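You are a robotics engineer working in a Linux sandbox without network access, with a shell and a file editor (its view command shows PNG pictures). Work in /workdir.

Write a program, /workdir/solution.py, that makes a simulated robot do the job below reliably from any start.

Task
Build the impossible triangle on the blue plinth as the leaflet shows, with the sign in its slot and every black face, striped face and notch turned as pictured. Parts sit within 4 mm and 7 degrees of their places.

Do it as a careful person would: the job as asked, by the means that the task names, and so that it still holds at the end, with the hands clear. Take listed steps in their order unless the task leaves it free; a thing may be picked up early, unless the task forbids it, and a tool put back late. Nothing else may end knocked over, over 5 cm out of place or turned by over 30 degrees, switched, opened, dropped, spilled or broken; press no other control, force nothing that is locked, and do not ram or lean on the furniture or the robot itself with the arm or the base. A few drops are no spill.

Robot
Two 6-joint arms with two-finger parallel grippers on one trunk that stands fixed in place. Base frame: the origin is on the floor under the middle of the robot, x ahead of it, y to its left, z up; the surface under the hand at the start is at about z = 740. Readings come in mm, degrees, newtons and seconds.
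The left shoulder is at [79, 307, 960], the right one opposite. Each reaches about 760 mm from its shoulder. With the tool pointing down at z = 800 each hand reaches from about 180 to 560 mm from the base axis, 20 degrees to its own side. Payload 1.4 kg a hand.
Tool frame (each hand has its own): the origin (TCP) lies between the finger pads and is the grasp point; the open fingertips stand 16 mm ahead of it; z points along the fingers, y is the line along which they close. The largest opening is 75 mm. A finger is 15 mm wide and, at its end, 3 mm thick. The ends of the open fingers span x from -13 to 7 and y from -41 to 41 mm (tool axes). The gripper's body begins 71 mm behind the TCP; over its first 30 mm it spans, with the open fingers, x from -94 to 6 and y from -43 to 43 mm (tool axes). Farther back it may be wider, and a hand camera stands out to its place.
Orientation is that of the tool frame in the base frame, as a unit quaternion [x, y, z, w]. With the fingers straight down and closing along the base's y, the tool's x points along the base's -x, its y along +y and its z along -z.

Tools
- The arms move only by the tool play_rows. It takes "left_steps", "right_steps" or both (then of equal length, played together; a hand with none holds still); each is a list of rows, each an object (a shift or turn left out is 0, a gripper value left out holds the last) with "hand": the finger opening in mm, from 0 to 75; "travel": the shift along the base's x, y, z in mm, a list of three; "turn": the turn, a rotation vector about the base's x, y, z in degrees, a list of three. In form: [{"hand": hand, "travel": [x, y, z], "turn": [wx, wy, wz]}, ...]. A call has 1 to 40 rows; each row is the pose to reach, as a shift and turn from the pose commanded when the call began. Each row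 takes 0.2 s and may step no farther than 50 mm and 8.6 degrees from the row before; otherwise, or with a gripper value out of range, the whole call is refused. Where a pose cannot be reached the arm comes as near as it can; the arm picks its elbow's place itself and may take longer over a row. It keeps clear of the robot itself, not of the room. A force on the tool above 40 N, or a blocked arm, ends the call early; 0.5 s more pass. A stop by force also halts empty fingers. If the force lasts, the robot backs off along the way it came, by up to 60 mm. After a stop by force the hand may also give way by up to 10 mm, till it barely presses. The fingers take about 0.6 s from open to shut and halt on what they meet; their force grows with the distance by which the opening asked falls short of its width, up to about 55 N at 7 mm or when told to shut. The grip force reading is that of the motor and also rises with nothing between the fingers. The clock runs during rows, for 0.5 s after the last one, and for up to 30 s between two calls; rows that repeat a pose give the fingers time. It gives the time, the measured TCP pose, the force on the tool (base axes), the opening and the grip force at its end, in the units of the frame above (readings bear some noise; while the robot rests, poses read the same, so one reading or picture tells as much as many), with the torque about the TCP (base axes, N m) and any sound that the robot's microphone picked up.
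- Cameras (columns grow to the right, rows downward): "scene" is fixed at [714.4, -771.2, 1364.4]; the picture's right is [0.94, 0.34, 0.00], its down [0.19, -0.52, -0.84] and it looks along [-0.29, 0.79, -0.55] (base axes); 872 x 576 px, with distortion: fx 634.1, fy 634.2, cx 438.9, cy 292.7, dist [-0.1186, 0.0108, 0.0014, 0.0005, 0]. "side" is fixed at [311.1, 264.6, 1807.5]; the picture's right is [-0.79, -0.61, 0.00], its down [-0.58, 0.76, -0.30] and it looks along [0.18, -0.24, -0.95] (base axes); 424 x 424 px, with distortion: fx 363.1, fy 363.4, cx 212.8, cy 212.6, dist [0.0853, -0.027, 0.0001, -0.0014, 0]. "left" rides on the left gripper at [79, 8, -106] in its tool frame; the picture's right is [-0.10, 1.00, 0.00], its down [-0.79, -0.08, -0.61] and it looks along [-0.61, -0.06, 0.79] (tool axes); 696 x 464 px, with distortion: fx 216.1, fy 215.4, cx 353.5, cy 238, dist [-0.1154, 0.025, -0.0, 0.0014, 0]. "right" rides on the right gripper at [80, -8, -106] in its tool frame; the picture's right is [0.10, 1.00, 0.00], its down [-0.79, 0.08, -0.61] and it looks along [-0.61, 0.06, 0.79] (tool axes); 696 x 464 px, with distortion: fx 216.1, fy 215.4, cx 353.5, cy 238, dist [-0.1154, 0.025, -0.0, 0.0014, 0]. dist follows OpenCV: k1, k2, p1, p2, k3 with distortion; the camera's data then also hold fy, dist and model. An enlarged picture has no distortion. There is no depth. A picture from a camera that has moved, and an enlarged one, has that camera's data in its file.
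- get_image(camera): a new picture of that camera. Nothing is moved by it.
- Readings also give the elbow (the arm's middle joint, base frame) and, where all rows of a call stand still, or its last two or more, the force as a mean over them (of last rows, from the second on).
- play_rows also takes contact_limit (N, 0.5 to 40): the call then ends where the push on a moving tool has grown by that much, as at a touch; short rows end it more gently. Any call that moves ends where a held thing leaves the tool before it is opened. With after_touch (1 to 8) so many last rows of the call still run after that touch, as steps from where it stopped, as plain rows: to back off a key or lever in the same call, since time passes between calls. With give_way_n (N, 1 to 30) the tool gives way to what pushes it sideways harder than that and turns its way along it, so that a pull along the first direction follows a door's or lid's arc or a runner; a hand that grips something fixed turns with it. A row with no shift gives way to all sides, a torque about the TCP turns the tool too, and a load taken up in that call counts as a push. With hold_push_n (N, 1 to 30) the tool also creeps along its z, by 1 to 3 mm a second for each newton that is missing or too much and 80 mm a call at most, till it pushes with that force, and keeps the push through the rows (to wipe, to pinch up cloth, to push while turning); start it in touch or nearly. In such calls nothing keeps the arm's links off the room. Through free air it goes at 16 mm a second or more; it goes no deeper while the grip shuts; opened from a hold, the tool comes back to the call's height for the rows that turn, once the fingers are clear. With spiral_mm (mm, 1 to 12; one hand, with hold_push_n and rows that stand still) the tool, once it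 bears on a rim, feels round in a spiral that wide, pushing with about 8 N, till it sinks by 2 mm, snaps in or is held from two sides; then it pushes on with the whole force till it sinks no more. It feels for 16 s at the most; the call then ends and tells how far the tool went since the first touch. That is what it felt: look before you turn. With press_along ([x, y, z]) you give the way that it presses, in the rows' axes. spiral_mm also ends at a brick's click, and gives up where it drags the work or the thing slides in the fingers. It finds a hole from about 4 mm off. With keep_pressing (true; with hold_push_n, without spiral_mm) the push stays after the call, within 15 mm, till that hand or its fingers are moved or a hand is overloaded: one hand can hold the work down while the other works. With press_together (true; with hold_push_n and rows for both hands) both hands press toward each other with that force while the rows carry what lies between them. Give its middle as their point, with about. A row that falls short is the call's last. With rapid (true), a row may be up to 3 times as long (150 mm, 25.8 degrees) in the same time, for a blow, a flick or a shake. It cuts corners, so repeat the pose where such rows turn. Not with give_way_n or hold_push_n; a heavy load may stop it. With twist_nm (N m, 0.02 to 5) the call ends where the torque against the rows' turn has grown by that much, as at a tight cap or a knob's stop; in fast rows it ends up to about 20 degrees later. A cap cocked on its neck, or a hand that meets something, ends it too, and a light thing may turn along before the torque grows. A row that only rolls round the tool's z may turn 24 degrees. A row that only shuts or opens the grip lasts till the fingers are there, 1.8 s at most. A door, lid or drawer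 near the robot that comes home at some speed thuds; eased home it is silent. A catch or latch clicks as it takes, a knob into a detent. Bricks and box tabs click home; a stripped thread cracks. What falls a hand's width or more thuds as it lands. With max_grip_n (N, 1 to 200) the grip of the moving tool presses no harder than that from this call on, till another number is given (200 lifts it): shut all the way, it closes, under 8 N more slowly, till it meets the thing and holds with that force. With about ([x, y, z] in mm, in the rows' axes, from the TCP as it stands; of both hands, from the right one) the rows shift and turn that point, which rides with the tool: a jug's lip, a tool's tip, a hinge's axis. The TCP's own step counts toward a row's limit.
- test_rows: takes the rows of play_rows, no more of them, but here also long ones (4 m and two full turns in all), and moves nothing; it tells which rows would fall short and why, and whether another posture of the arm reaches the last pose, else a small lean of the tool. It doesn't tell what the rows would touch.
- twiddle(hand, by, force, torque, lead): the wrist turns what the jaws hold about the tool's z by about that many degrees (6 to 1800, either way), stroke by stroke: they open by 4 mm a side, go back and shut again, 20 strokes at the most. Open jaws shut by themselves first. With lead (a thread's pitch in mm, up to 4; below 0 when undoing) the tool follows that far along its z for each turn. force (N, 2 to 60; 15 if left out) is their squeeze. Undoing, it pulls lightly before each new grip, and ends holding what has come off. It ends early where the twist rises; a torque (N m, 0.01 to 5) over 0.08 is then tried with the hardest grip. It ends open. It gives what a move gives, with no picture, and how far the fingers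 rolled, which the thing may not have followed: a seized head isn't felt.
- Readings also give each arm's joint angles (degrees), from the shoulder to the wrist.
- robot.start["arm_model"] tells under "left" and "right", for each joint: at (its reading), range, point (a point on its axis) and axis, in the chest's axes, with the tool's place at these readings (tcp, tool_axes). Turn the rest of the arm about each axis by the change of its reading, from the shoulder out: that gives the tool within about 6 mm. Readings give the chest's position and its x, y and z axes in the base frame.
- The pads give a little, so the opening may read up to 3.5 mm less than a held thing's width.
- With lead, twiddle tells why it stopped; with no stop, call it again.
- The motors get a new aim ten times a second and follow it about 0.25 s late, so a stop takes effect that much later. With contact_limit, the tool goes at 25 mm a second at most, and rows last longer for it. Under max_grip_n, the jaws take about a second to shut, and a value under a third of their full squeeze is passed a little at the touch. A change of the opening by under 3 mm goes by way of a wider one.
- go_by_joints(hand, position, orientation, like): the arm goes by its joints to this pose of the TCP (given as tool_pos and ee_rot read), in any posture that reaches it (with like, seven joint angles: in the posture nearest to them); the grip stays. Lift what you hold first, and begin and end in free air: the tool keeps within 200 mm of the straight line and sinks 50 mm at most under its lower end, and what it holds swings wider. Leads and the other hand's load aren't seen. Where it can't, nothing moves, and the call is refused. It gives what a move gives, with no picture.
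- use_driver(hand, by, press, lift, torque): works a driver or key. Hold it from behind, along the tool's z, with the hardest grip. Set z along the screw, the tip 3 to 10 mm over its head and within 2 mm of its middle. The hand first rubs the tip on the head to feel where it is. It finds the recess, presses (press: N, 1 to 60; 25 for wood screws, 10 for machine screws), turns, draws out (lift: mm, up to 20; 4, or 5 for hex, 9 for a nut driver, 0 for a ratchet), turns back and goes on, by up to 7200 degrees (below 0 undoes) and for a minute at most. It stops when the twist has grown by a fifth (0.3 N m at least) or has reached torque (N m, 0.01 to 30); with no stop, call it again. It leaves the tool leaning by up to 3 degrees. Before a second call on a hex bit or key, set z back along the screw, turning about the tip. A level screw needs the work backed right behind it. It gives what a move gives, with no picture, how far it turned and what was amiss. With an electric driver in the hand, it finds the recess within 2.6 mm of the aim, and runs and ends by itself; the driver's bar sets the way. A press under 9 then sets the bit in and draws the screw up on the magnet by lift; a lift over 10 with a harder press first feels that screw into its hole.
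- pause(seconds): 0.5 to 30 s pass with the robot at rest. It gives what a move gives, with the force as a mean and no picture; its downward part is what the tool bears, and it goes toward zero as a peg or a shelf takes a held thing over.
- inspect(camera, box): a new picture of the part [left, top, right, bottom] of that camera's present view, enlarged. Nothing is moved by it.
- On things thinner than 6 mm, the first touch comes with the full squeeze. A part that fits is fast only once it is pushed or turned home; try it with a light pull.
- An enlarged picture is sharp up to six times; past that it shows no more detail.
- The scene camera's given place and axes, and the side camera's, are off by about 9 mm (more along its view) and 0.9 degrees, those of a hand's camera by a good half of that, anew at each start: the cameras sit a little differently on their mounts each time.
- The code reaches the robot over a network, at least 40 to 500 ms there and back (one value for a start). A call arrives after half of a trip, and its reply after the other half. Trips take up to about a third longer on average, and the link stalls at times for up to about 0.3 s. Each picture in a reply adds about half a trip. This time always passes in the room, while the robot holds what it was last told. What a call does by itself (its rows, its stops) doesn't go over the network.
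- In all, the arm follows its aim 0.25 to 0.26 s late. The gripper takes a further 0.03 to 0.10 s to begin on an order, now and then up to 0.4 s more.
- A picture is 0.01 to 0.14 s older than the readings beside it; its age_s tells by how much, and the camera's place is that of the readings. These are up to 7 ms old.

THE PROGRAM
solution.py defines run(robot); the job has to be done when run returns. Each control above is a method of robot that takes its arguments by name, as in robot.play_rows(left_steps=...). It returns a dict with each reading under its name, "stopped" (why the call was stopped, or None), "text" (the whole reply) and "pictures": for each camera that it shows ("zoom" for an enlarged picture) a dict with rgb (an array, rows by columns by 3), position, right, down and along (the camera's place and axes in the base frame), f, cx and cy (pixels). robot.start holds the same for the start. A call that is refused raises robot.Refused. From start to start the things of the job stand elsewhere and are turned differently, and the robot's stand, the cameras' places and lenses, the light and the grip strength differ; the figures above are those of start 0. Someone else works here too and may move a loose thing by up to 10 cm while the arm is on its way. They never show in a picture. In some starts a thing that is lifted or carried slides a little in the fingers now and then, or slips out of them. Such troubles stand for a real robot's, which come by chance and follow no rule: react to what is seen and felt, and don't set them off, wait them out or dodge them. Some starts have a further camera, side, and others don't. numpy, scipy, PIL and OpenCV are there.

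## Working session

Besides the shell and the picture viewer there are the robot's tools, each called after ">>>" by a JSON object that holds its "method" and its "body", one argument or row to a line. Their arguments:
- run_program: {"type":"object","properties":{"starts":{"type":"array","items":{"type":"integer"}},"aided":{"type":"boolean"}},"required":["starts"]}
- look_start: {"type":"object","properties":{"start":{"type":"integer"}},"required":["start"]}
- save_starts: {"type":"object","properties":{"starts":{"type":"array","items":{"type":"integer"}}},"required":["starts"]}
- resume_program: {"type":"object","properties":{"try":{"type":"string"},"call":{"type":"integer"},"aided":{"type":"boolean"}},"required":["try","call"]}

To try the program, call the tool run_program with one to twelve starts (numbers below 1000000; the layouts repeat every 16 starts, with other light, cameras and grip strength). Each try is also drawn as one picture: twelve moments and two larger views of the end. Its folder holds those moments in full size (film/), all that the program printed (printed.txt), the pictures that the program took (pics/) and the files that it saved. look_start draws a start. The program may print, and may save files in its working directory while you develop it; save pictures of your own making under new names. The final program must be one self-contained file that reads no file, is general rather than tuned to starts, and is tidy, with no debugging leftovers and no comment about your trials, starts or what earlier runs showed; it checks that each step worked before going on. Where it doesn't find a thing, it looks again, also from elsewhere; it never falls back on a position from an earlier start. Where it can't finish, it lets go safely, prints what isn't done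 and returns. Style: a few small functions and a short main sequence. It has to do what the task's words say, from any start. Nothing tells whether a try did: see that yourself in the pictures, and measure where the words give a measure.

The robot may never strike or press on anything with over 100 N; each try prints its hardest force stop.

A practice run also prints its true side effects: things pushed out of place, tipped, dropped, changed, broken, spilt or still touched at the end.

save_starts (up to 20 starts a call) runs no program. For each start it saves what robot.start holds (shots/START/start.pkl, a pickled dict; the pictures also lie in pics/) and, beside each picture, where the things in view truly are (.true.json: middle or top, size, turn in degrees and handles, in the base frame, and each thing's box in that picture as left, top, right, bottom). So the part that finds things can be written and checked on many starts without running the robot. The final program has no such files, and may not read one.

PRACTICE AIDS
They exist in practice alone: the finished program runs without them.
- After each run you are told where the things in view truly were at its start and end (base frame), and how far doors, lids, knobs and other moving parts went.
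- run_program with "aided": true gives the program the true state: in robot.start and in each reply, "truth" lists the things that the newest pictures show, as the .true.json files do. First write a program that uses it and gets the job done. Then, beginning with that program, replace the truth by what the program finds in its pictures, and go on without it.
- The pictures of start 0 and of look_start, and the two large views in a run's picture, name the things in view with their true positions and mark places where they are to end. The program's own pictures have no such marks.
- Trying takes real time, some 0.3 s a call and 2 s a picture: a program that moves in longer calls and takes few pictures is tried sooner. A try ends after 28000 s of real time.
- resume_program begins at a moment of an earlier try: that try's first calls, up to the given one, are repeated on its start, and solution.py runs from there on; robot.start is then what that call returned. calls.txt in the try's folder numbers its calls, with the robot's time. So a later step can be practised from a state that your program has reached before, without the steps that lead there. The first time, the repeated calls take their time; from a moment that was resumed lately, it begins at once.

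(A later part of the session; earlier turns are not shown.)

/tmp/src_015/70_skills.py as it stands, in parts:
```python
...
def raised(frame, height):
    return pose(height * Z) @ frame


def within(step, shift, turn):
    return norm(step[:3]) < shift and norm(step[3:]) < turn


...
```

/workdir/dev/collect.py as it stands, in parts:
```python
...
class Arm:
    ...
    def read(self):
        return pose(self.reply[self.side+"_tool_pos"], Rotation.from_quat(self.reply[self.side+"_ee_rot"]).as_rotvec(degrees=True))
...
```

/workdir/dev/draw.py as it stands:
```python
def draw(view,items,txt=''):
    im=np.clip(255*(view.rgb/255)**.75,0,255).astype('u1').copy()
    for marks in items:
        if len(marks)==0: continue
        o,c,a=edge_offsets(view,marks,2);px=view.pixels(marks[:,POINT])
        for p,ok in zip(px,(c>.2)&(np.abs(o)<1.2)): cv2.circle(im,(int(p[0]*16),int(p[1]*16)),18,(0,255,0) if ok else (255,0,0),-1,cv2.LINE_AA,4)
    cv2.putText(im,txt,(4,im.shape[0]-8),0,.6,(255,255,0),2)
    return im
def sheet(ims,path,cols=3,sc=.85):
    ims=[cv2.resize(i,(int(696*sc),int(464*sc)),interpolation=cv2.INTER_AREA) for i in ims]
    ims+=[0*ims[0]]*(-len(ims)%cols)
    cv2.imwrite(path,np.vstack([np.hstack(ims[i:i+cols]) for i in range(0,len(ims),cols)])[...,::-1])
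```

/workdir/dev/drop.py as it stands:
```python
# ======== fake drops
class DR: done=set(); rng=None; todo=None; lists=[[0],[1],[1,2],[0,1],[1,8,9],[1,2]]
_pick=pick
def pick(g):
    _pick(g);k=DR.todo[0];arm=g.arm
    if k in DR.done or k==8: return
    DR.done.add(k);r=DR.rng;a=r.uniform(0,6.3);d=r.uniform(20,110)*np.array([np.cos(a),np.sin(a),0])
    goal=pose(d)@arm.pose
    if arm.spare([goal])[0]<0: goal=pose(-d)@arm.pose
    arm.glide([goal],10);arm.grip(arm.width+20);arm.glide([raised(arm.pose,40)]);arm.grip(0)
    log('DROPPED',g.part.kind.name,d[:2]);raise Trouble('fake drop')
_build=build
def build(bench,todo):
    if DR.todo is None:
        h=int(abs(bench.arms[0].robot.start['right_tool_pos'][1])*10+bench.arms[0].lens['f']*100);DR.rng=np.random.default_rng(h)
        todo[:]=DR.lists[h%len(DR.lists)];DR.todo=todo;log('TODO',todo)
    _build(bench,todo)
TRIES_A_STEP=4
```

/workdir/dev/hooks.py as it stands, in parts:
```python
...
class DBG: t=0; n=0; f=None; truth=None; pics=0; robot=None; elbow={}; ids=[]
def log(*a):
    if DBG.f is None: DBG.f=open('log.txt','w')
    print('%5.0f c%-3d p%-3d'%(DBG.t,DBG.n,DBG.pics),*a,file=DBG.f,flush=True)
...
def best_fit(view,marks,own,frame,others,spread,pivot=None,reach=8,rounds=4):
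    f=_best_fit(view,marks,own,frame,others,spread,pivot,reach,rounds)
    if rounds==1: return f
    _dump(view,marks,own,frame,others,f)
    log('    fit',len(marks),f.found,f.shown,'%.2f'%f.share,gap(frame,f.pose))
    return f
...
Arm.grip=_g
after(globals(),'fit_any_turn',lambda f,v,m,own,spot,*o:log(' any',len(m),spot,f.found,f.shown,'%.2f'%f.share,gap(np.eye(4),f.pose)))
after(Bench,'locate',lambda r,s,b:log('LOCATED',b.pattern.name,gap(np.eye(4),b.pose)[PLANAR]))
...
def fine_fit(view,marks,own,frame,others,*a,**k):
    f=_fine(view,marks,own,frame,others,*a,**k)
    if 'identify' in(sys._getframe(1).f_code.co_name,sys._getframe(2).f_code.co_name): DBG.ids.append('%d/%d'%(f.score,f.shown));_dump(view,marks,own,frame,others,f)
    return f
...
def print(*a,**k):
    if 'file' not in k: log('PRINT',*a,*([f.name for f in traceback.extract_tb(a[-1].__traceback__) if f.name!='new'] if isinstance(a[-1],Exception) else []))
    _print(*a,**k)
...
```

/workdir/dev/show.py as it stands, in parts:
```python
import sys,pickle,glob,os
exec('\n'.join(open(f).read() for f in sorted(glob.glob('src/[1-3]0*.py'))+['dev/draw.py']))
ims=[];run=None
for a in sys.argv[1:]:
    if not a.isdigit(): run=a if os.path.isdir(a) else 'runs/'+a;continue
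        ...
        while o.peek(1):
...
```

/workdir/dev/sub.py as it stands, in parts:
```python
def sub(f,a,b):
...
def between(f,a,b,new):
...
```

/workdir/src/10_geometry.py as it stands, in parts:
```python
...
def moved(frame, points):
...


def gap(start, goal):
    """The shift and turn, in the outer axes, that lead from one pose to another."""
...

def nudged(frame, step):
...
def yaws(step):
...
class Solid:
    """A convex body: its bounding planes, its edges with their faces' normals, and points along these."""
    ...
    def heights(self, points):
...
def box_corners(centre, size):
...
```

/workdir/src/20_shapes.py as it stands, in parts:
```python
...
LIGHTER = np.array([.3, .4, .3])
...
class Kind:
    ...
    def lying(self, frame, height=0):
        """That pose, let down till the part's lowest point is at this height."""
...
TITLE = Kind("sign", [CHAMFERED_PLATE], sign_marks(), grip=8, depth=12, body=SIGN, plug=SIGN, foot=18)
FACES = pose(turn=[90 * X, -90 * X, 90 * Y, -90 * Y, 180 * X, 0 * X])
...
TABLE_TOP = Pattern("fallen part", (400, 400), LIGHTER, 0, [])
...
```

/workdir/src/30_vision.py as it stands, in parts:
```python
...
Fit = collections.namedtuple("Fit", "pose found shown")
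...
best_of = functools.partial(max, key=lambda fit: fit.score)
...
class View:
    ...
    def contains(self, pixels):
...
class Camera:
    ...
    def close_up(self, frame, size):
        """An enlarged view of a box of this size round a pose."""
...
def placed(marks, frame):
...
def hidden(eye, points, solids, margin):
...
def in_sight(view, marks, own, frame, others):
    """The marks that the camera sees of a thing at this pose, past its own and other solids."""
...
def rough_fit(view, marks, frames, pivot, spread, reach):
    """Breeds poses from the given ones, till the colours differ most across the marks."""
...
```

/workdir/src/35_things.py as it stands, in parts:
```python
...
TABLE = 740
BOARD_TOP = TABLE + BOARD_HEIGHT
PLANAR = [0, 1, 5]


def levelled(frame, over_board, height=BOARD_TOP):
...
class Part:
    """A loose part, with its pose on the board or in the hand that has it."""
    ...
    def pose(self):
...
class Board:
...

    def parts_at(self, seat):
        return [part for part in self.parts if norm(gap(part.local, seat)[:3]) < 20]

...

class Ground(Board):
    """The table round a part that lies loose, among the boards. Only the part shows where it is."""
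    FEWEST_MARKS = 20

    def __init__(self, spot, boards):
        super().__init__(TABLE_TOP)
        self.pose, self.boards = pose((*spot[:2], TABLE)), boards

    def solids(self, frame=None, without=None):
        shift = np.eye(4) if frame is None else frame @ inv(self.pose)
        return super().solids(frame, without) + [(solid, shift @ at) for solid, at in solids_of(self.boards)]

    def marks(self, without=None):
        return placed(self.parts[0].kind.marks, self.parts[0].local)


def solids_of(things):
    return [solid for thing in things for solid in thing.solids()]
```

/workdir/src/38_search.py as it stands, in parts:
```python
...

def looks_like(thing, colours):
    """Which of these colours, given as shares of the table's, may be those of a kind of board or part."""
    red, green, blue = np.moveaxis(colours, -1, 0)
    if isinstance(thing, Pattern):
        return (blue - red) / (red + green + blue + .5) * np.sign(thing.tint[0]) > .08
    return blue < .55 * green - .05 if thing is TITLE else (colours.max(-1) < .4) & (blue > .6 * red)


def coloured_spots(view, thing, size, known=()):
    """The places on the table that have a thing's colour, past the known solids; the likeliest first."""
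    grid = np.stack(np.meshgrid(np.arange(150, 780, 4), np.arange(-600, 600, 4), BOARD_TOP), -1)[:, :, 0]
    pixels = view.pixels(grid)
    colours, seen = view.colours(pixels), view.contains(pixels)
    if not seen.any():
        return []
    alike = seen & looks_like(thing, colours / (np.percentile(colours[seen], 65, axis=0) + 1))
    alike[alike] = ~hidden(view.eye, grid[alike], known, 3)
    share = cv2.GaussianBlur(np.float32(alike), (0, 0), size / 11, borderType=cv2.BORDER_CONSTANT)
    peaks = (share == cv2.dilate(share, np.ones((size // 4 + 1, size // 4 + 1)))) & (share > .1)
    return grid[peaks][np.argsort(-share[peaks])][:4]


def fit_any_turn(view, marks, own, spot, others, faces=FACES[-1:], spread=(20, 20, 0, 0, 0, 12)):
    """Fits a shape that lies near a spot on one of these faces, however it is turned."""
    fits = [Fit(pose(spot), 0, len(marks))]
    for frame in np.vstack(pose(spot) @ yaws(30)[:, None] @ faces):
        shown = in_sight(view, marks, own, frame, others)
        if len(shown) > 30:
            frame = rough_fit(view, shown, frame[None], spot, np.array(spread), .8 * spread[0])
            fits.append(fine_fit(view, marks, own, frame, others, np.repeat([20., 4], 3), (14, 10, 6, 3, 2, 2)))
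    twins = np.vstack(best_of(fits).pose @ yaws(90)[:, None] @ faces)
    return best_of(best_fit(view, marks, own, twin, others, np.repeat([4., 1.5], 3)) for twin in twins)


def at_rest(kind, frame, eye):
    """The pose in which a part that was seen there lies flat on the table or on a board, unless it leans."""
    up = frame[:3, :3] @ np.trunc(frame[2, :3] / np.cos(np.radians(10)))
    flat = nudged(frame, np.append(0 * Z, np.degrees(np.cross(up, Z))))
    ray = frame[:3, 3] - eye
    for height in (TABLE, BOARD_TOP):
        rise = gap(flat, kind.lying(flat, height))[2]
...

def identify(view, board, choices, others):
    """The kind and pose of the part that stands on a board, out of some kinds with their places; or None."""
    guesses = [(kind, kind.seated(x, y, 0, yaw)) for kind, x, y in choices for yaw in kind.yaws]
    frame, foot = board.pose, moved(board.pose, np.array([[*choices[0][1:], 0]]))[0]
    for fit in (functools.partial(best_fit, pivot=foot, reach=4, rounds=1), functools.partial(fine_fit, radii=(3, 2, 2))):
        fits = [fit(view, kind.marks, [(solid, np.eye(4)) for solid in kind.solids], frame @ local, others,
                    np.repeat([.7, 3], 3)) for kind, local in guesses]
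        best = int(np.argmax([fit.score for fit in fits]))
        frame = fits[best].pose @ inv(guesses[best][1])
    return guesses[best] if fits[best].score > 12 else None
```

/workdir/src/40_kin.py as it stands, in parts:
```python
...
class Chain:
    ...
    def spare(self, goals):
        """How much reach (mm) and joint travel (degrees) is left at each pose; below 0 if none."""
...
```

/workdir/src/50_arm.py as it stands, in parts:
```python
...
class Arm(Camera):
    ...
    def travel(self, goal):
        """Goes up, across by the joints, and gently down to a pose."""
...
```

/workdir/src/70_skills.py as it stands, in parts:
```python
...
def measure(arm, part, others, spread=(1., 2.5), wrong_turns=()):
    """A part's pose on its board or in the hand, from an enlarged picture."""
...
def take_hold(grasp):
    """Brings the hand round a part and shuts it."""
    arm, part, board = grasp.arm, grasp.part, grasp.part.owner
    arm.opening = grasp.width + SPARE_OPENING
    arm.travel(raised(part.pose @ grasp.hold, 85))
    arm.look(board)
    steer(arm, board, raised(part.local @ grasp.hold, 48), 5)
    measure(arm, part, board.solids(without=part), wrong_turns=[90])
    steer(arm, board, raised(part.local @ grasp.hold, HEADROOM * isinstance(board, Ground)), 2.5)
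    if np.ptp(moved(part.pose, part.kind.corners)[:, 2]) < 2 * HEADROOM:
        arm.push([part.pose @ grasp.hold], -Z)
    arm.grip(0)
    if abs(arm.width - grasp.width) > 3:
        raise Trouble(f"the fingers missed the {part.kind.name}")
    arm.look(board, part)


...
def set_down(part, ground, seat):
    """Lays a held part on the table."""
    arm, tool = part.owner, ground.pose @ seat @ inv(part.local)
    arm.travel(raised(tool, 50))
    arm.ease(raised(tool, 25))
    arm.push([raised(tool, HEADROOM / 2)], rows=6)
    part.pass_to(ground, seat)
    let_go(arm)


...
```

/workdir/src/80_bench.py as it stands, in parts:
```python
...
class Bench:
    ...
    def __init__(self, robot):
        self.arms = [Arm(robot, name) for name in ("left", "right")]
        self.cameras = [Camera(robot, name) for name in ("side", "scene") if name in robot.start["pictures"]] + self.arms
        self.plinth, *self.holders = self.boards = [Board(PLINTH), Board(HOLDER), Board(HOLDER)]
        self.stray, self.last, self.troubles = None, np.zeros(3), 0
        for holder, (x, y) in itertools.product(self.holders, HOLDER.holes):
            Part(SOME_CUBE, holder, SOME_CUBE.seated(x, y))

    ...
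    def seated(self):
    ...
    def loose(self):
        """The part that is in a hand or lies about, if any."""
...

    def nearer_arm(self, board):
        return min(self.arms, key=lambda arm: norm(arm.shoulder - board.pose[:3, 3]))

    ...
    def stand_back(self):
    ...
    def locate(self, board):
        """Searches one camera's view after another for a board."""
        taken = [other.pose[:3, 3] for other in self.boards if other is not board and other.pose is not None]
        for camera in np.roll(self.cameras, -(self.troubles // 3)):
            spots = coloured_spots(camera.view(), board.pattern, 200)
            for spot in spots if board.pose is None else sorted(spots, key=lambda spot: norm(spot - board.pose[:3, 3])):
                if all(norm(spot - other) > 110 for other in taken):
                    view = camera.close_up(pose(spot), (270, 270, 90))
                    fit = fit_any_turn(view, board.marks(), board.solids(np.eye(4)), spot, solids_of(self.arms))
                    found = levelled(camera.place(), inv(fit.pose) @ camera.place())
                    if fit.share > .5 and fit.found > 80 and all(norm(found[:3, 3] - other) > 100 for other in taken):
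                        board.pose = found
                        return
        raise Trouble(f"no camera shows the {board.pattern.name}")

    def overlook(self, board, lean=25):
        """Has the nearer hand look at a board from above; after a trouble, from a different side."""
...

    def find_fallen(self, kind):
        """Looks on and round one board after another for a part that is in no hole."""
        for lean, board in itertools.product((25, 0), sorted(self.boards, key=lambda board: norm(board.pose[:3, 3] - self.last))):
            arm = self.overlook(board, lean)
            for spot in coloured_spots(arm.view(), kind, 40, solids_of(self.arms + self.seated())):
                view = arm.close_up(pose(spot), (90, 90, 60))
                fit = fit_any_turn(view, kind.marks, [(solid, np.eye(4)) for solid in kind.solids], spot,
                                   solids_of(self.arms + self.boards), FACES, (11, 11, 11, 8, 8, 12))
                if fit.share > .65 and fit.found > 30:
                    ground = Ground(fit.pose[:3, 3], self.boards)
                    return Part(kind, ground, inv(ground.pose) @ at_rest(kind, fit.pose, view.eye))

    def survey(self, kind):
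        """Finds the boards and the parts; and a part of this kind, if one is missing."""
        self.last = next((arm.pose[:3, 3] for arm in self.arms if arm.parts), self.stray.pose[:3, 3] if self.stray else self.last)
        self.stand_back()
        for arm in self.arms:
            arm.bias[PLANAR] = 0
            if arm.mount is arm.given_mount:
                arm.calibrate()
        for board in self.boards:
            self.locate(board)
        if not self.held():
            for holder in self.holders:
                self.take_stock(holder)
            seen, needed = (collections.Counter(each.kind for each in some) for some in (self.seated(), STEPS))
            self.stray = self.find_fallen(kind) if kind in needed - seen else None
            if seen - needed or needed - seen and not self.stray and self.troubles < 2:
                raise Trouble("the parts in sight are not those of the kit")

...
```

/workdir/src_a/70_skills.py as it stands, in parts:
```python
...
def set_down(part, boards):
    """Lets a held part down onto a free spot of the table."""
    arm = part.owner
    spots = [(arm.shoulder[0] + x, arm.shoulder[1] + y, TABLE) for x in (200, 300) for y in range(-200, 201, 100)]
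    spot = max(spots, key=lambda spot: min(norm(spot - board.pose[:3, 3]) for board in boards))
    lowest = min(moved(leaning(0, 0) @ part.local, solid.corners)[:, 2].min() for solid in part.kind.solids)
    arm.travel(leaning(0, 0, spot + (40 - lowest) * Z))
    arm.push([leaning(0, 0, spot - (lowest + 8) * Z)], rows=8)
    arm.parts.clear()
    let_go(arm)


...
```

>>> {"method": "run_program", "body": {
  "starts": [4]
}}

```text
start 4: the program ran to its end; ended at 73 s after 14 calls; force stops 0; side effects: none; picture: runs/027_start4/film.png
truly, at the start (base frame, mm): plinth middle [535.0, 12.0, 752.0], turned -119.0 degrees; plain cube middle [395.0, 196.0, 779.0], turned -75.0 degrees; socket cube middle [509.0, -286.0, 779.0], turned -11.0 degrees; plain cube middle [377.0, 264.0, 779.0], turned 15.0 degrees; plain cube middle [440.0, -273.0, 779.0], turned -101.0 degrees; plain cube middle [462.0, 215.0, 779.0], turned 15.0 degrees; plain cube middle [427.0, -342.0, 779.0], turned -101.0 degrees; plain cube middle [527.0, 232.0, 779.0], turned -75.0 degrees; socket cube middle [444.0, 282.0, 779.0], turned -75.0 degrees; notched cube middle [496.0, -355.0, 779.0], turned -101.0 degrees; title sign middle [569.0, -333.0, 768.0], turned -101.0 degrees; cube holder middle [451.0, 248.0, 752.0], turned -75.0 degrees; sign holder middle [501.0, -320.0, 752.0], turned -101.0 degrees
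truly, at the end (base frame, mm): plinth middle [535.0, 12.0, 752.0], turned -119.0 degrees; plain cube middle [395.0, 196.0, 779.0], turned -75.0 degrees; socket cube middle [509.0, -286.0, 779.0], turned -11.0 degrees; plain cube middle [377.0, 264.0, 779.0], turned 15.0 degrees; plain cube middle [440.0, -273.0, 779.0], turned -101.0 degrees; plain cube middle [462.0, 215.0, 779.0], turned 15.0 degrees; plain cube middle [427.0, -342.0, 779.0], turned -101.0 degrees; plain cube middle [527.0, 232.0, 779.0], turned -75.0 degrees; socket cube middle [444.0, 282.0, 779.0], turned -75.0 degrees; notched cube middle [496.0, -355.0, 779.0], turned -101.0 degrees; title sign middle [569.0, -333.0, 768.0], turned -101.0 degrees; cube holder middle [451.0, 248.0, 752.0], turned -75.0 degrees; sign holder middle [501.0, -320.0, 752.0], turned -101.0 degrees
-30 20 (250, -100, 785) (array([[ 66.,  41.,  94.,  28., 102.,  34.]]), array([0.])) [57.]
    left hand out of reach, approached as far as the arm can row 3 (row 3: the arm would meet the robot's body; short by 16.0 mm and 2.0 degrees) | q [65.6, 39.5, 0.0, 93.8, 29.1, 101.3, 33.6]
the left arm was stopped: out of reach
30 -35 (250, 50, 840) (array([[ 31.,  36., 104.,  58.,  60.,  56.]]), array([0.])) [27.]
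-60 20 (250, -100, 785) (array([[65., 40., 96., 24., 92.,  4.]]), array([0.])) [61.]
30 -35 (250, 100, 840) (array([[ 24.,  34., 110.,  59.,  62.,  48.]]), array([0.])) [26.]
[[-145.  170.]
 [ -85.  115.]
 [   5.  172.]
 [ -85.   85.]
 [   5.  175.]
 [-115.  115.]]
```

```bash
cd /workdir && RAW=1 python3 dev/show.py 026_start3 30 50 63 66 83 026_start4 33; python3 - <<'EOF'
import glob,re,numpy as np
R={}
for f in glob.glob('/workdir/runs/02[1-4]*/log.txt'):
    L=open(f).read().split('\n');k=None
    for i,l in enumerate(L):
        if 'GRASP' in l: k=l.split('GRASP')[1].split()[0]
        if ' meas ' in l and any('steer 5' in x for x in L[i-3:i]):
            v=np.array(re.findall(r'-?\d+\.\d',l.split('meas')[1]),float);R.setdefault(k,[]).append((np.linalg.norm(v[:3]),np.linalg.norm(v[3:])))
for k,v in R.items(): print(k,len(v),np.percentile(v,[50,90,99,100],axis=0).round(1).T.tolist())
EOF
```

```text
sign 20 [[0.4, 1.0, 1.0, 1.0], [0.5, 0.9, 1.0, 1.1]]
socket 103 [[0.4, 0.9, 1.1, 1.5], [0.4, 0.8, 1.4, 1.9]]
plain 108 [[0.4, 0.7, 1.2, 1.3], [0.4, 0.6, 0.9, 0.9]]
notched 29 [[0.5, 0.8, 1.1, 1.2], [0.5, 0.9, 3.3, 3.3]]
```

View /workdir/view/a.png

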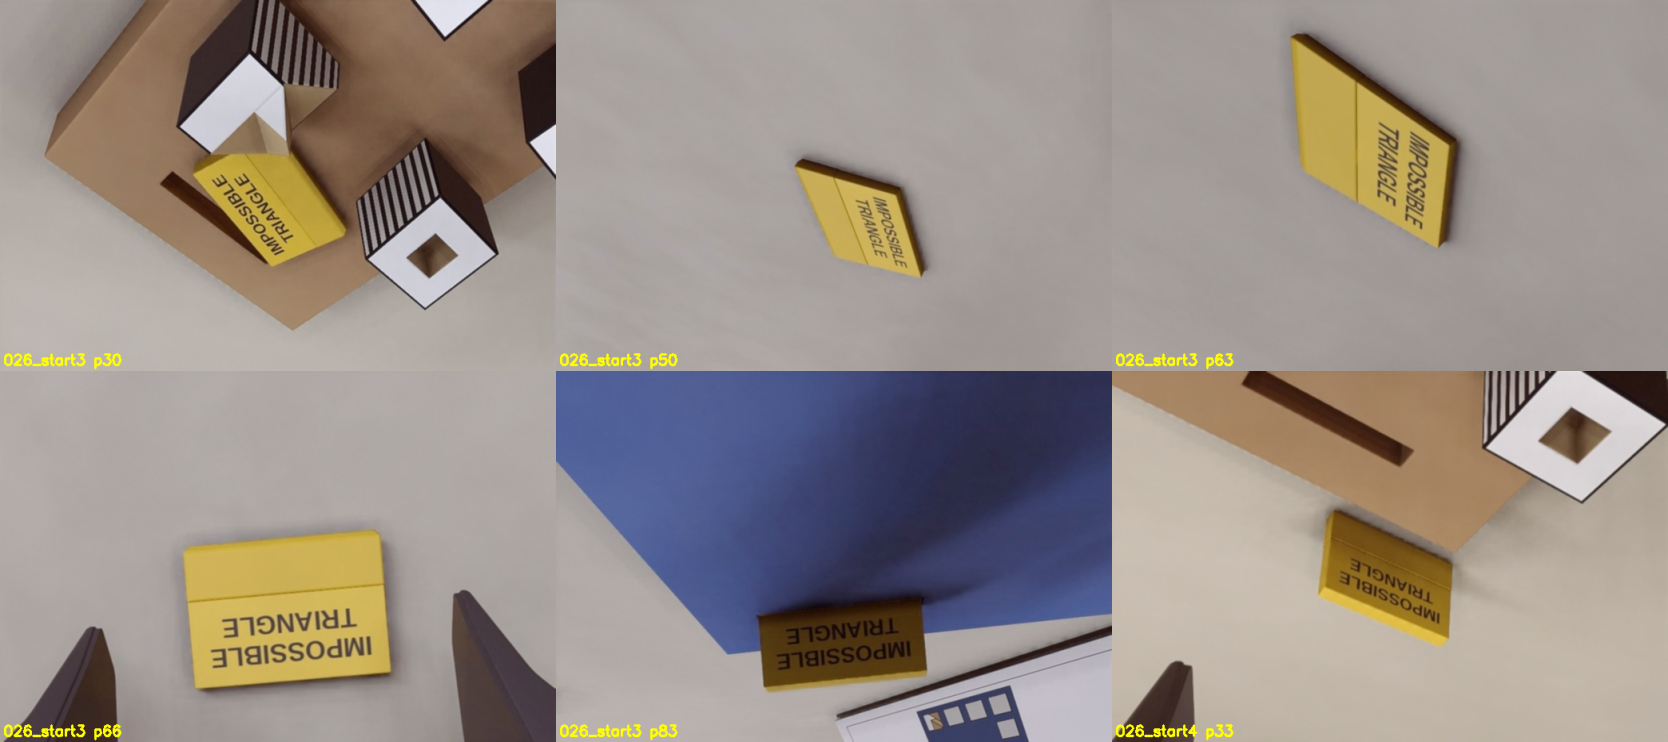

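```bash
cd /workdir && python3 - <<'EOF'
exec(open('dev/sub.py').read())
f='src/35_things.py'
between(f,'class Ground','def solids_of','''class Ground(Board):
    """The table round a part that lies loose. That part, and a board beside it, show where it is."""
    FEWEST_MARKS = 20

    def __init__(self, spot, boards, beside=()):
        super().__init__(TABLE_TOP)
        self.pose = pose((*spot[:2], TABLE))
        self.around = [(solid, inv(self.pose) @ at) for solid, at in [*solids_of(boards), (TRUNK, np.eye(4))]]
        self.landmarks = [placed(board.marks(), inv(self.pose) @ board.pose) for board in beside]

    def solids(self, frame=None, without=None):
        frame = self.pose if frame is None else frame
        return super().solids(frame, without) + [(solid, frame @ at) for solid, at in self.around]

    def marks(self, without=None):
        return np.vstack(self.landmarks + [placed(part.kind.marks, part.local) for part in self.parts])


''')
sub(f,'''    def parts_at(self, seat):''','''    def distance(self, spot):
        return self.pattern.solids[0].heights(moved(inv(self.pose), np.array([[*spot[:2], BOARD_TOP]]))).max()

    def parts_at(self, seat):''')
sub(f,'PLANAR = [0, 1, 5]\n','PLANAR = [0, 1, 5]\nTRUNK = Solid(box_corners((130, 0, TABLE + 150), (80, 700, 300)))\n')

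f='src/38_search.py'
between(f,'def looks_like','def identify','''def looks_like(thing, colours):
    """Where a map of the table, in shares of the table's own colour, may show a kind of board or part."""
    red, green, blue = np.moveaxis(colours, -1, 0)
    blueness = (blue - red) / (red + green + blue + .5)
    if isinstance(thing, Pattern):
        return blueness * np.sign(thing.tint[0]) > .08
    if thing is TITLE:
        return blue < .55 * green - .05
    surroundings = cv2.medianBlur(np.uint8(100 * green.clip(0, 2)), 25) / 100
    return (np.abs(green - surroundings) > .15) & (np.abs(blueness - .02) < .1)


def coloured_spots(view, thing, size, known=(), least=.1):
    """The places on the table that have a thing's colour, past the known solids; the likeliest first."""
    grid = np.stack(np.meshgrid(np.arange(150, 780, 4), np.arange(-600, 600, 4), BOARD_TOP), -1)[:, :, 0]
    pixels = view.pixels(grid)
    colours, seen = view.colours(pixels), view.contains(pixels)
    if not seen.any():
        return []
    alike = seen & looks_like(thing, colours / (np.percentile(colours[seen], 65, axis=0) + 1))
    alike[alike] = ~hidden(view.eye, grid[alike], known, 3)
    share = cv2.GaussianBlur(np.float32(alike), (0, 0), size / 11, borderType=cv2.BORDER_CONSTANT)
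    peaks = (share == cv2.dilate(share, np.ones((size // 4 + 1, size // 4 + 1)))) & (share > least)
    return grid[peaks][np.argsort(-share[peaks])]


def fit_any_turn(view, marks, own, starts, others, twins=yaws(90), spread=(20, 20, 0, 0, 0, 12)):
    """Fits a shape near one of these poses, at any heading; then tries the turns that leave it much alike."""
    fits = [Fit(starts[0], 0, len(marks))]
    for start, heading in itertools.product(starts, range(0, 360, 30)):
        frame = nudged(start, np.append(0 * Z, heading * Z))
        shown = in_sight(view, marks, own, frame, others)
        if len(shown) > 30:
            frame = rough_fit(view, shown, frame[None], frame[:3, 3], np.array(spread), .8 * spread[0])
            fits.append(fine_fit(view, marks, own, frame, others, np.repeat([20., 4], 3), (14, 10, 6, 3, 2, 2)))
    return best_of(best_fit(view, marks, own, twin, others, np.repeat([4., 1.5], 3))
                   for twin in best_of(fits).pose @ twins)


def resting(kind, frame, eye):
    """A part's pose, slid along the line of sight till it rests on the table, and till it rests on a board."""
    ray = frame[:3, 3] - eye
    return [pose(ray / ray[2] * gap(frame, kind.lying(frame, height))[2]) @ frame for height in (TABLE, BOARD_TOP)]


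def lettering(view, frame):
    """How much print there is on the upper half of the sign at this pose."""
    rows = np.array([(x, 0, z) for z in range(3, 13) for x in range(-15, 16)])
    return np.median(np.abs(np.diff(view.colours(view.pixels(moved(frame, rows))) @ LIGHTER)))


def loose_pose(view, kind, spot, others):
    """The pose of a part that lies about at a spot, or None."""
    starts = [frame for face in FACES for frame in resting(kind, pose(spot) @ face, view.eye)]
    fit = fit_any_turn(view, kind.marks, [(solid, np.eye(4)) for solid in kind.solids], starts, others,
                       np.vstack(yaws(90)[:, None] @ FACES), (10, 10, 5, 8, 8, 12))
    if fit.share < .75 or fit.found < 35:
        return None
    frame = fit.pose
    if kind is TITLE:
        frame = max(frame, frame @ pose(turn=180 * Y), key=functools.partial(lettering, view))
    up = frame[:3, :3] @ np.trunc(frame[2, :3] / np.cos(np.radians(10)))
    rests = resting(kind, nudged(frame, np.append(0 * Z, np.degrees(np.cross(up, Z)))), view.eye)
    return next((flat for flat in rests if up.any() and abs(gap(frame, flat)[2]) < 8), frame)


''')

f='src/80_bench.py'
sub(f,'self.stray, self.last, self.troubles = None, np.zeros(3), 0','self.stray, self.troubles = None, 0')
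sub(f,"        self.last = next((arm.pose[:3, 3] for arm in self.arms if arm.parts), self.stray.pose[:3, 3] if self.stray else self.last)\n","")
sub(f,'spots = coloured_spots(camera.view(), board.pattern, 200)','spots = coloured_spots(camera.view(), board.pattern, 200)[:4]')
sub(f,'board.solids(np.eye(4)), spot, solids_of(self.arms))','board.solids(np.eye(4)), [pose(spot)], solids_of(self.arms))')
between(f,'    def find_fallen','    def survey','''    def viewpoints(self):
        """One camera after another, each with the board that it has just been brought over, if any."""
        for lean, board in itertools.product((0, 25), self.boards[::-1]):
            yield self.overlook(board, lean), board
        self.stand_back()
        for camera in self.cameras:
            yield camera, None

    def find_fallen(self, kind):
        """Looks on and round each board, then over the bare table, for a part that is in no hole."""
        for camera, board in self.viewpoints():
            spots = coloured_spots(camera.view(), kind, 40, solids_of(self.arms + self.seated()), .25)
            for spot in [spot for spot in spots if self.board_at(spot) is board and 180 < spot[0] < 700][:3]:
                view = camera.close_up(pose(spot), (90, 90, 60))
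                frame = loose_pose(view, kind, spot, solids_of(self.arms + self.boards))
                if frame is not None:
                    ground = Ground(frame[:3, 3], self.boards, [board] if board else [])
                    return Part(kind, ground, inv(ground.pose) @ frame)
        return None

''')
sub(f,'''    def nearer_arm(self, board):''','''    def board_at(self, spot):
        board = min(self.boards, key=lambda board: board.distance(spot))
        return board if board.distance(spot) < 70 else None

    def nearer_arm(self, board):''')
sub(f,'self.board_at(spot) is board and','self.board_at(spot) in (board, None) and')
sub(f,'[board] if board else []','[board] if self.board_at(spot) else []')

f='src/70_skills.py'
sub(f,'''    measure(arm, part, board.solids(without=part), wrong_turns=[90])
''','''    seen = measure(arm, part, board.solids(without=part), wrong_turns=[90])
    if not within(gap(part.local, seen), 3, 6):
        part.local = seen
''')
sub(f,'''    arm, tool = part.owner, ground.pose @ seat @ inv(part.local)
    arm.travel(raised(tool, 50))
''','''    arm = part.owner
    arm.travel(raised(ground.pose @ seat @ inv(part.local), 60))
    tool = ground.pose @ seat @ inv(measure(arm, part, [], [2., 4.]))
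''')
sub('dev/hooks.py',"lambda f,v,m,own,spot,*o:log(' any',len(m),spot,","lambda f,v,m,own,spot,*o:log(' any',len(m),spot[0][:3,3],")
s=open('dev/drop.py').read()
s+='''_cs=coloured_spots
def coloured_spots(view,thing,size,known=(),*a):
    if size<100: pickle.dump(dict(eye=view.eye,axes=view.axes,kind=thing.name,known=[(s.corners,a) for s,a in known]),open(f'd/{DBG.pics:03d}.wide','wb'))
    return _cs(view,thing,size,known,*a)
_lp=loose_pose
def loose_pose(view,kind,spot,others):
    pickle.dump(dict(eye=view.eye,axes=view.axes,kind=kind.name,spot=spot,known=[(s.corners,a) for s,a in others]),open(f'd/{DBG.pics:03d}.near','wb'))
    return _lp(view,kind,spot,others)
'''
s=s.replace("goal=pose(d)@arm.pose\n    if arm.spare([goal])[0]<0: goal=pose(-d)@arm.pose","t=np.append(r.uniform(0,50)*Z,r.uniform(-14,14,3));goal=nudged(pose(d)@arm.pose,t)\n    if arm.spare([goal])[0]<0: d=-d;goal=nudged(pose(d)@arm.pose,t)")
open('dev/drop.py','w').write(s)
EOF
dev/build.sh dev/hooks.py dev/drop.py
```

```text
1395 lines
```

>>> {"method": "run_program", "body": {
  "starts": [0,1,2,3,5,6,7,8]
}}

```text
start 0: the program ran to its end; ended at 503 s after 179 calls; force stops 0; side effects: none; picture: runs/028_start0/film.png
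truly, at the start (base frame, mm): plinth middle [509.0, 24.0, 752.0], turned -131.0 degrees; plain cube middle [341.0, 303.0, 779.0], turned -113.0 degrees; socket cube middle [535.0, -272.0, 779.0], turned 18.0 degrees; plain cube middle [368.0, 367.0, 779.0], turned -23.0 degrees; plain cube middle [468.0, -294.0, 779.0], turned -72.0 degrees; plain cube middle [405.0, 275.0, 779.0], turned -23.0 degrees; plain cube middle [490.0, -360.0, 779.0], turned -72.0 degrees; plain cube middle [466.0, 249.0, 779.0], turned -113.0 degrees; socket cube middle [433.0, 339.0, 779.0], turned -113.0 degrees; notched cube middle [556.0, -339.0, 779.0], turned -72.0 degrees; title sign middle [610.0, -286.0, 768.0], turned -72.0 degrees; cube holder middle [417.0, 308.0, 752.0], turned -113.0 degrees; sign holder middle [544.0, -306.0, 752.0], turned -72.0 degrees
truly, at the end (base frame, mm): plinth middle [509.0, 24.0, 752.0], turned -131.0 degrees; plain cube middle [338.0, 302.0, 779.0], turned -112.0 degrees; socket cube middle [535.0, -272.0, 779.0], turned 18.0 degrees; plain cube middle [364.0, 367.0, 779.0], turned -22.0 degrees; plain cube middle [468.0, -294.0, 779.0], turned -72.0 degrees; plain cube middle [403.0, 275.0, 779.0], turned -22.0 degrees; plain cube middle [490.0, -360.0, 779.0], turned -72.0 degrees; plain cube middle [465.0, 250.0, 779.0], turned -112.0 degrees; socket cube middle [243.0, 102.0, 756.0], turned -178.0 degrees; notched cube middle [556.0, -339.0, 779.0], turned -72.0 degrees; title sign middle [610.0, -286.0, 768.0], turned -72.0 degrees; cube holder middle [414.0, 309.0, 752.0], turned -112.0 degrees; sign holder middle [544.0, -306.0, 752.0], turned -72.0 degrees
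Trouble: fake drop
Trouble: the fallen part is not where it was
Trouble: the socket cube is not as it should be
Trouble: the socket cube is not as it should be
Trouble: the socket cube is not as it should be
Not done: socket cube
ran to end, robot time 503.2 real 913 cpu 165

start 1: the program ran to its end; ended at 185 s after 85 calls; force stops 0; side effects: none; picture: runs/028_start1/film.png
truly, at the start (base frame, mm): plinth middle [507.0, 53.0, 752.0], turned -161.0 degrees; plain cube middle [488.0, 218.0, 779.0], turned -89.0 degrees; socket cube middle [449.0, -190.0, 779.0], turned -1.0 degrees; plain cube middle [487.0, 288.0, 779.0], turned 1.0 degrees; plain cube middle [379.0, -188.0, 779.0], turned -91.0 degrees; plain cube middle [558.0, 219.0, 779.0], turned 1.0 degrees; plain cube middle [377.0, -258.0, 779.0], turned -91.0 degrees; plain cube middle [625.0, 220.0, 779.0], turned -89.0 degrees; socket cube middle [557.0, 289.0, 779.0], turned -89.0 degrees; notched cube middle [447.0, -260.0, 779.0], turned -91.0 degrees; title sign middle [515.0, -226.0, 768.0], turned -91.0 degrees; sign holder middle [446.0, -225.0, 752.0], turned -91.0 degrees; cube holder middle [556.0, 254.0, 752.0], turned -89.0 degrees
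truly, at the end (base frame, mm): plinth middle [507.0, 53.0, 752.0], turned -161.0 degrees; plain cube middle [488.0, 218.0, 779.0], turned -89.0 degrees; socket cube middle [449.0, -190.0, 779.0], turned -1.0 degrees; plain cube middle [423.0, 94.0, 779.0], turned 19.0 degrees; plain cube middle [379.0, -188.0, 779.0], turned -91.0 degrees; plain cube middle [558.0, 219.0, 779.0], turned 1.0 degrees; plain cube middle [377.0, -258.0, 779.0], turned -91.0 degrees; plain cube middle [625.0, 220.0, 779.0], turned -89.0 degrees; socket cube middle [414.0, 292.0, 756.0], turned -132.0 degrees; notched cube middle [447.0, -260.0, 779.0], turned -91.0 degrees; title sign middle [515.0, -226.0, 768.0], turned -91.0 degrees; sign holder middle [446.0, -225.0, 752.0], turned -91.0 degrees; cube holder middle [556.0, 254.0, 752.0], turned -89.0 degrees
Trouble: fake drop
The triangle is built.
ran to end, robot time 184.8 real 312 cpu 51

start 2: the program ran to its end; ended at 490 s after 233 calls; force stops 0; side effects: none; picture: runs/028_start2/film.png
truly, at the start (base frame, mm): plinth middle [551.0, -6.0, 752.0], turned -135.0 degrees; plain cube middle [385.0, 185.0, 779.0], turned -55.0 degrees; socket cube middle [546.0, -268.0, 779.0], turned -26.0 degrees; plain cube middle [345.0, 242.0, 779.0], turned 35.0 degrees; plain cube middle [483.0, -237.0, 779.0], turned -116.0 degrees; plain cube middle [442.0, 225.0, 779.0], turned 35.0 degrees; plain cube middle [453.0, -300.0, 779.0], turned -116.0 degrees; plain cube middle [497.0, 264.0, 779.0], turned -55.0 degrees; socket cube middle [402.0, 282.0, 779.0], turned -55.0 degrees; notched cube middle [516.0, -331.0, 779.0], turned -116.0 degrees; title sign middle [591.0, -328.0, 768.0], turned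 -116.0 degrees; cube holder middle [421.0, 253.0, 752.0], turned -55.0 degrees; sign holder middle [529.0, -298.0, 752.0], turned -116.0 degrees
truly, at the end (base frame, mm): plinth middle [544.0, -5.0, 752.0], turned -136.0 degrees; plain cube middle [385.0, 185.0, 779.0], turned -55.0 degrees; socket cube middle [195.0, -330.0, 756.0], turned 104.0 degrees; plain cube middle [345.0, 242.0, 779.0], turned 35.0 degrees; plain cube middle [485.0, -234.0, 779.0], turned -116.0 degrees; plain cube middle [442.0, 225.0, 779.0], turned 35.0 degrees; plain cube middle [451.0, -303.0, 779.0], turned -116.0 degrees; plain cube middle [497.0, 264.0, 779.0], turned -55.0 degrees; socket cube middle [451.0, -3.0, 779.0], turned -136.0 degrees; notched cube middle [515.0, -331.0, 779.0], turned -116.0 degrees; title sign middle [556.0, -86.0, 768.0], turned 44.0 degrees; cube holder middle [421.0, 253.0, 752.0], turned -55.0 degrees; sign holder middle [529.0, -298.0, 752.0], turned -116.0 degrees
Trouble: fake drop
Trouble: the fallen part is not where it was
Trouble: fake drop
The triangle is built.
ran to end, robot time 489.7 real 863 cpu 151

start 3: the program ran to its end; ended at 370 s after 151 calls; force stops 0; side effects: none; picture: runs/028_start3/film.png
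truly, at the start (base frame, mm): plinth middle [585.0, -2.0, 752.0], turned -134.0 degrees; plain cube middle [345.0, 193.0, 779.0], turned -66.0 degrees; socket cube middle [468.0, -287.0, 779.0], turned -26.0 degrees; plain cube middle [316.0, 257.0, 779.0], turned 24.0 degrees; plain cube middle [405.0, -256.0, 779.0], turned -116.0 degrees; plain cube middle [409.0, 221.0, 779.0], turned 24.0 degrees; plain cube middle [375.0, -319.0, 779.0], turned -116.0 degrees; plain cube middle [470.0, 248.0, 779.0], turned -66.0 degrees; socket cube middle [381.0, 285.0, 779.0], turned -66.0 degrees; notched cube middle [437.0, -350.0, 779.0], turned -116.0 degrees; title sign middle [513.0, -348.0, 768.0], turned -116.0 degrees; cube holder middle [393.0, 252.0, 752.0], turned -66.0 degrees; sign holder middle [451.0, -318.0, 752.0], turned -116.0 degrees
truly, at the end (base frame, mm): plinth middle [583.0, -2.0, 752.0], turned -133.0 degrees; plain cube middle [345.0, 193.0, 779.0], turned -66.0 degrees; socket cube middle [465.0, -285.0, 779.0], turned -26.0 degrees; plain cube middle [316.0, 257.0, 779.0], turned 24.0 degrees; plain cube middle [405.0, -256.0, 779.0], turned -116.0 degrees; plain cube middle [409.0, 221.0, 779.0], turned 24.0 degrees; plain cube middle [375.0, -319.0, 779.0], turned -116.0 degrees; plain cube middle [470.0, 248.0, 779.0], turned -66.0 degrees; socket cube middle [381.0, 285.0, 779.0], turned -66.0 degrees; notched cube middle [437.0, -350.0, 779.0], turned -116.0 degrees; title sign middle [597.0, -82.0, 768.0], turned -133.0 degrees; sign holder middle [451.0, -318.0, 752.0], turned -116.0 degrees; cube holder middle [393.0, 252.0, 752.0], turned -66.0 degrees
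Trouble: fake drop
The triangle is built.
ran to end, robot time 369.5 real 584 cpu 59

start 5: the program ran to its end; ended at 600 s after 285 calls; force stops 0; side effects: none; picture: runs/028_start5/film.png
truly, at the start (base frame, mm): plinth middle [542.0, 1.0, 752.0], turned -128.0 degrees; plain cube middle [479.0, 301.0, 779.0], turned -98.0 degrees; socket cube middle [387.0, -259.0, 779.0], turned 20.0 degrees; plain cube middle [489.0, 370.0, 779.0], turned -8.0 degrees; plain cube middle [321.0, -283.0, 779.0], turned -70.0 degrees; plain cube middle [548.0, 291.0, 779.0], turned -8.0 degrees; plain cube middle [344.0, -348.0, 779.0], turned -70.0 degrees; plain cube middle [614.0, 281.0, 779.0], turned -98.0 degrees; socket cube middle [558.0, 360.0, 779.0], turned -98.0 degrees; notched cube middle [410.0, -325.0, 779.0], turned -70.0 degrees; title sign middle [462.0, -269.0, 768.0], turned -70.0 degrees; sign holder middle [397.0, -293.0, 752.0], turned -70.0 degrees; cube holder middle [551.0, 326.0, 752.0], turned -98.0 degrees
truly, at the end (base frame, mm): plinth middle [514.0, 2.0, 752.0], turned -125.0 degrees; plain cube middle [493.0, 96.0, 793.0], turned 61.0 degrees; socket cube middle [422.0, -14.0, 779.0], turned 55.0 degrees; plain cube middle [489.0, 370.0, 779.0], turned -8.0 degrees; plain cube middle [321.0, -282.0, 779.0], turned -70.0 degrees; plain cube middle [548.0, 291.0, 779.0], turned -8.0 degrees; plain cube middle [344.0, -348.0, 779.0], turned -70.0 degrees; plain cube middle [614.0, 281.0, 779.0], turned -98.0 degrees; socket cube middle [558.0, 360.0, 779.0], turned -98.0 degrees; notched cube middle [410.0, -325.0, 779.0], turned -70.0 degrees; title sign middle [462.0, -269.0, 768.0], turned -70.0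 degrees; sign holder middle [397.0, -293.0, 752.0], turned -70.0 degrees; cube holder middle [551.0, 326.0, 752.0], turned -98.0 degrees
Trouble: fake drop
Trouble: fake drop
Trouble: the plain cube is not as it should be
Trouble: the plain cube is not as it should be
Trouble: the plain cube is not as it should be
Trouble: the plain cube is not as it should be
Not done: plain cube
ran to end, robot time 600.1 real 977 cpu 133

start 6: the program ran to its end; ended at 931 s after 302 calls; force stops 0; side effects: none; picture: runs/028_start6/film.png
truly, at the start (base frame, mm): plinth middle [522.0, -6.0, 752.0], turned -150.0 degrees; plain cube middle [402.0, 350.0, 779.0], turned -111.0 degrees; socket cube middle [503.0, -271.0, 779.0], turned 3.0 degrees; plain cube middle [427.0, 415.0, 779.0], turned -21.0 degrees; plain cube middle [434.0, -274.0, 779.0], turned -87.0 degrees; plain cube middle [467.0, 325.0, 779.0], turned -21.0 degrees; plain cube middle [437.0, -344.0, 779.0], turned -87.0 degrees; plain cube middle [530.0, 301.0, 779.0], turned -111.0 degrees; socket cube middle [492.0, 390.0, 779.0], turned -111.0 degrees; notched cube middle [507.0, -341.0, 779.0], turned -87.0 degrees; title sign middle [572.0, -303.0, 768.0], turned -87.0 degrees; sign holder middle [503.0, -306.0, 752.0], turned -87.0 degrees; cube holder middle [478.0, 358.0, 752.0], turned -111.0 degrees
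truly, at the end (base frame, mm): plinth middle [519.0, -5.0, 752.0], turned -150.0 degrees; plain cube middle [402.0, 350.0, 779.0], turned -111.0 degrees; socket cube middle [233.0, -408.0, 769.0], turned -155.0 degrees; plain cube middle [427.0, 415.0, 779.0], turned -21.0 degrees; plain cube middle [433.0, -274.0, 779.0], turned -87.0 degrees; plain cube middle [467.0, 325.0, 779.0], turned -21.0 degrees; plain cube middle [437.0, -343.0, 779.0], turned -87.0 degrees; plain cube middle [529.0, 301.0, 779.0], turned -111.0 degrees; socket cube middle [429.0, 19.0, 779.0], turned -150.0 degrees; notched cube middle [506.0, -341.0, 779.0], turned -87.0 degrees; title sign middle [572.0, -303.0, 768.0], turned -87.0 degrees; cube holder middle [478.0, 358.0, 752.0], turned -111.0 degrees; sign holder middle [503.0, -306.0, 752.0], turned -87.0 degrees
Trouble: fake drop
Trouble: the socket cube is not as it should be
Trouble: the holder is not where it was
Trouble: no hand can bring the socket cube to its place
Trouble: the fallen part is not where it was
Trouble: no hand can bring the socket cube to its place
Trouble: no hand can bring the socket cube to its place
Not done: socket cube, notched cube
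ran to end, robot time 930.9 real 1586 cpu 540

start 7: the program ran to its end; ended at 304 s after 127 calls; force stops 0; side effects: none; picture: runs/028_start7/film.png
truly, at the start (base frame, mm): plinth middle [548.0, 52.0, 752.0], turned -153.0 degrees; plain cube middle [418.0, 292.0, 779.0], turned -118.0 degrees; socket cube middle [389.0, -189.0, 779.0], turned 12.0 degrees; plain cube middle [451.0, 354.0, 779.0], turned -28.0 degrees; plain cube middle [321.0, -204.0, 779.0], turned -78.0 degrees; plain cube middle [480.0, 259.0, 779.0], turned -28.0 degrees; plain cube middle [336.0, -273.0, 779.0], turned -78.0 degrees; plain cube middle [539.0, 228.0, 779.0], turned -118.0 degrees; socket cube middle [512.0, 321.0, 779.0], turned -118.0 degrees; notched cube middle [404.0, -258.0, 779.0], turned -78.0 degrees; title sign middle [462.0, -209.0, 768.0], turned -78.0 degrees; sign holder middle [394.0, -224.0, 752.0], turned -78.0 degrees; cube holder middle [494.0, 291.0, 752.0], turned -118.0 degrees
truly, at the end (base frame, mm): plinth middle [548.0, 53.0, 752.0], turned -153.0 degrees; plain cube middle [416.0, 289.0, 779.0], turned -118.0 degrees; socket cube middle [389.0, -189.0, 779.0], turned 12.0 degrees; plain cube middle [451.0, 354.0, 779.0], turned -22.0 degrees; plain cube middle [321.0, -204.0, 779.0], turned -78.0 degrees; plain cube middle [480.0, 259.0, 779.0], turned -28.0 degrees; plain cube middle [336.0, -273.0, 779.0], turned -78.0 degrees; plain cube middle [539.0, 228.0, 779.0], turned -118.0 degrees; socket cube middle [459.0, 81.0, 779.0], turned -153.0 degrees; notched cube middle [404.0, -258.0, 779.0], turned -78.0 degrees; title sign middle [462.0, -209.0, 768.0], turned -78.0 degrees; sign holder middle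 [394.0, -224.0, 752.0], turned -78.0 degrees; cube holder middle [494.0, 291.0, 752.0], turned -118.0 degrees
Trouble: fake drop
Trouble: the left arm was stopped: out of reach
The triangle is built.
ran to end, robot time 304.4 real 568 cpu 111

start 8: the program ran to its end; ended at 536 s after 231 calls; force stops 0; side effects: none; picture: runs/028_start8/film.png
truly, at the start (base frame, mm): plinth middle [497.0, 21.0, 752.0], turned -135.0 degrees; plain cube middle [483.0, 292.0, 779.0], turned -77.0 degrees; socket cube middle [491.0, -246.0, 779.0], turned -33.0 degrees; plain cube middle [468.0, 360.0, 779.0], turned 13.0 degrees; plain cube middle [432.0, -208.0, 779.0], turned -123.0 degrees; plain cube middle [552.0, 308.0, 779.0], turned 13.0 degrees; plain cube middle [394.0, -267.0, 779.0], turned -123.0 degrees; plain cube middle [617.0, 323.0, 779.0], turned -77.0 degrees; socket cube middle [536.0, 376.0, 779.0], turned -77.0 degrees; notched cube middle [453.0, -305.0, 779.0], turned -123.0 degrees; title sign middle [528.0, -312.0, 768.0], turned -123.0 degrees; cube holder middle [542.0, 341.0, 752.0], turned -77.0 degrees; sign holder middle [470.0, -275.0, 752.0], turned -123.0 degrees
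truly, at the end (base frame, mm): plinth middle [485.0, 20.0, 752.0], turned -137.0 degrees; plain cube middle [487.0, 113.0, 779.0], turned 43.0 degrees; socket cube middle [491.0, -246.0, 779.0], turned -33.0 degrees; plain cube middle [467.0, 360.0, 779.0], turned 13.0 degrees; plain cube middle [432.0, -208.0, 779.0], turned -123.0 degrees; plain cube middle [551.0, 308.0, 779.0], turned 13.0 degrees; plain cube middle [394.0, -267.0, 779.0], turned -123.0 degrees; plain cube middle [617.0, 323.0, 779.0], turned -77.0 degrees; socket cube middle [392.0, 22.0, 779.0], turned 44.0 degrees; notched cube middle [453.0, -305.0, 779.0], turned -123.0 degrees; title sign middle [528.0, -312.0, 768.0], turned -123.0 degrees; sign holder middle [470.0, -275.0, 752.0], turned -123.0 degrees; cube holder middle [542.0, 341.0, 752.0], turned -77.0 degrees
Trouble: fake drop
Trouble: fake drop
The triangle is built.
ran to end, robot time 535.9 real 918 cpu 131
```

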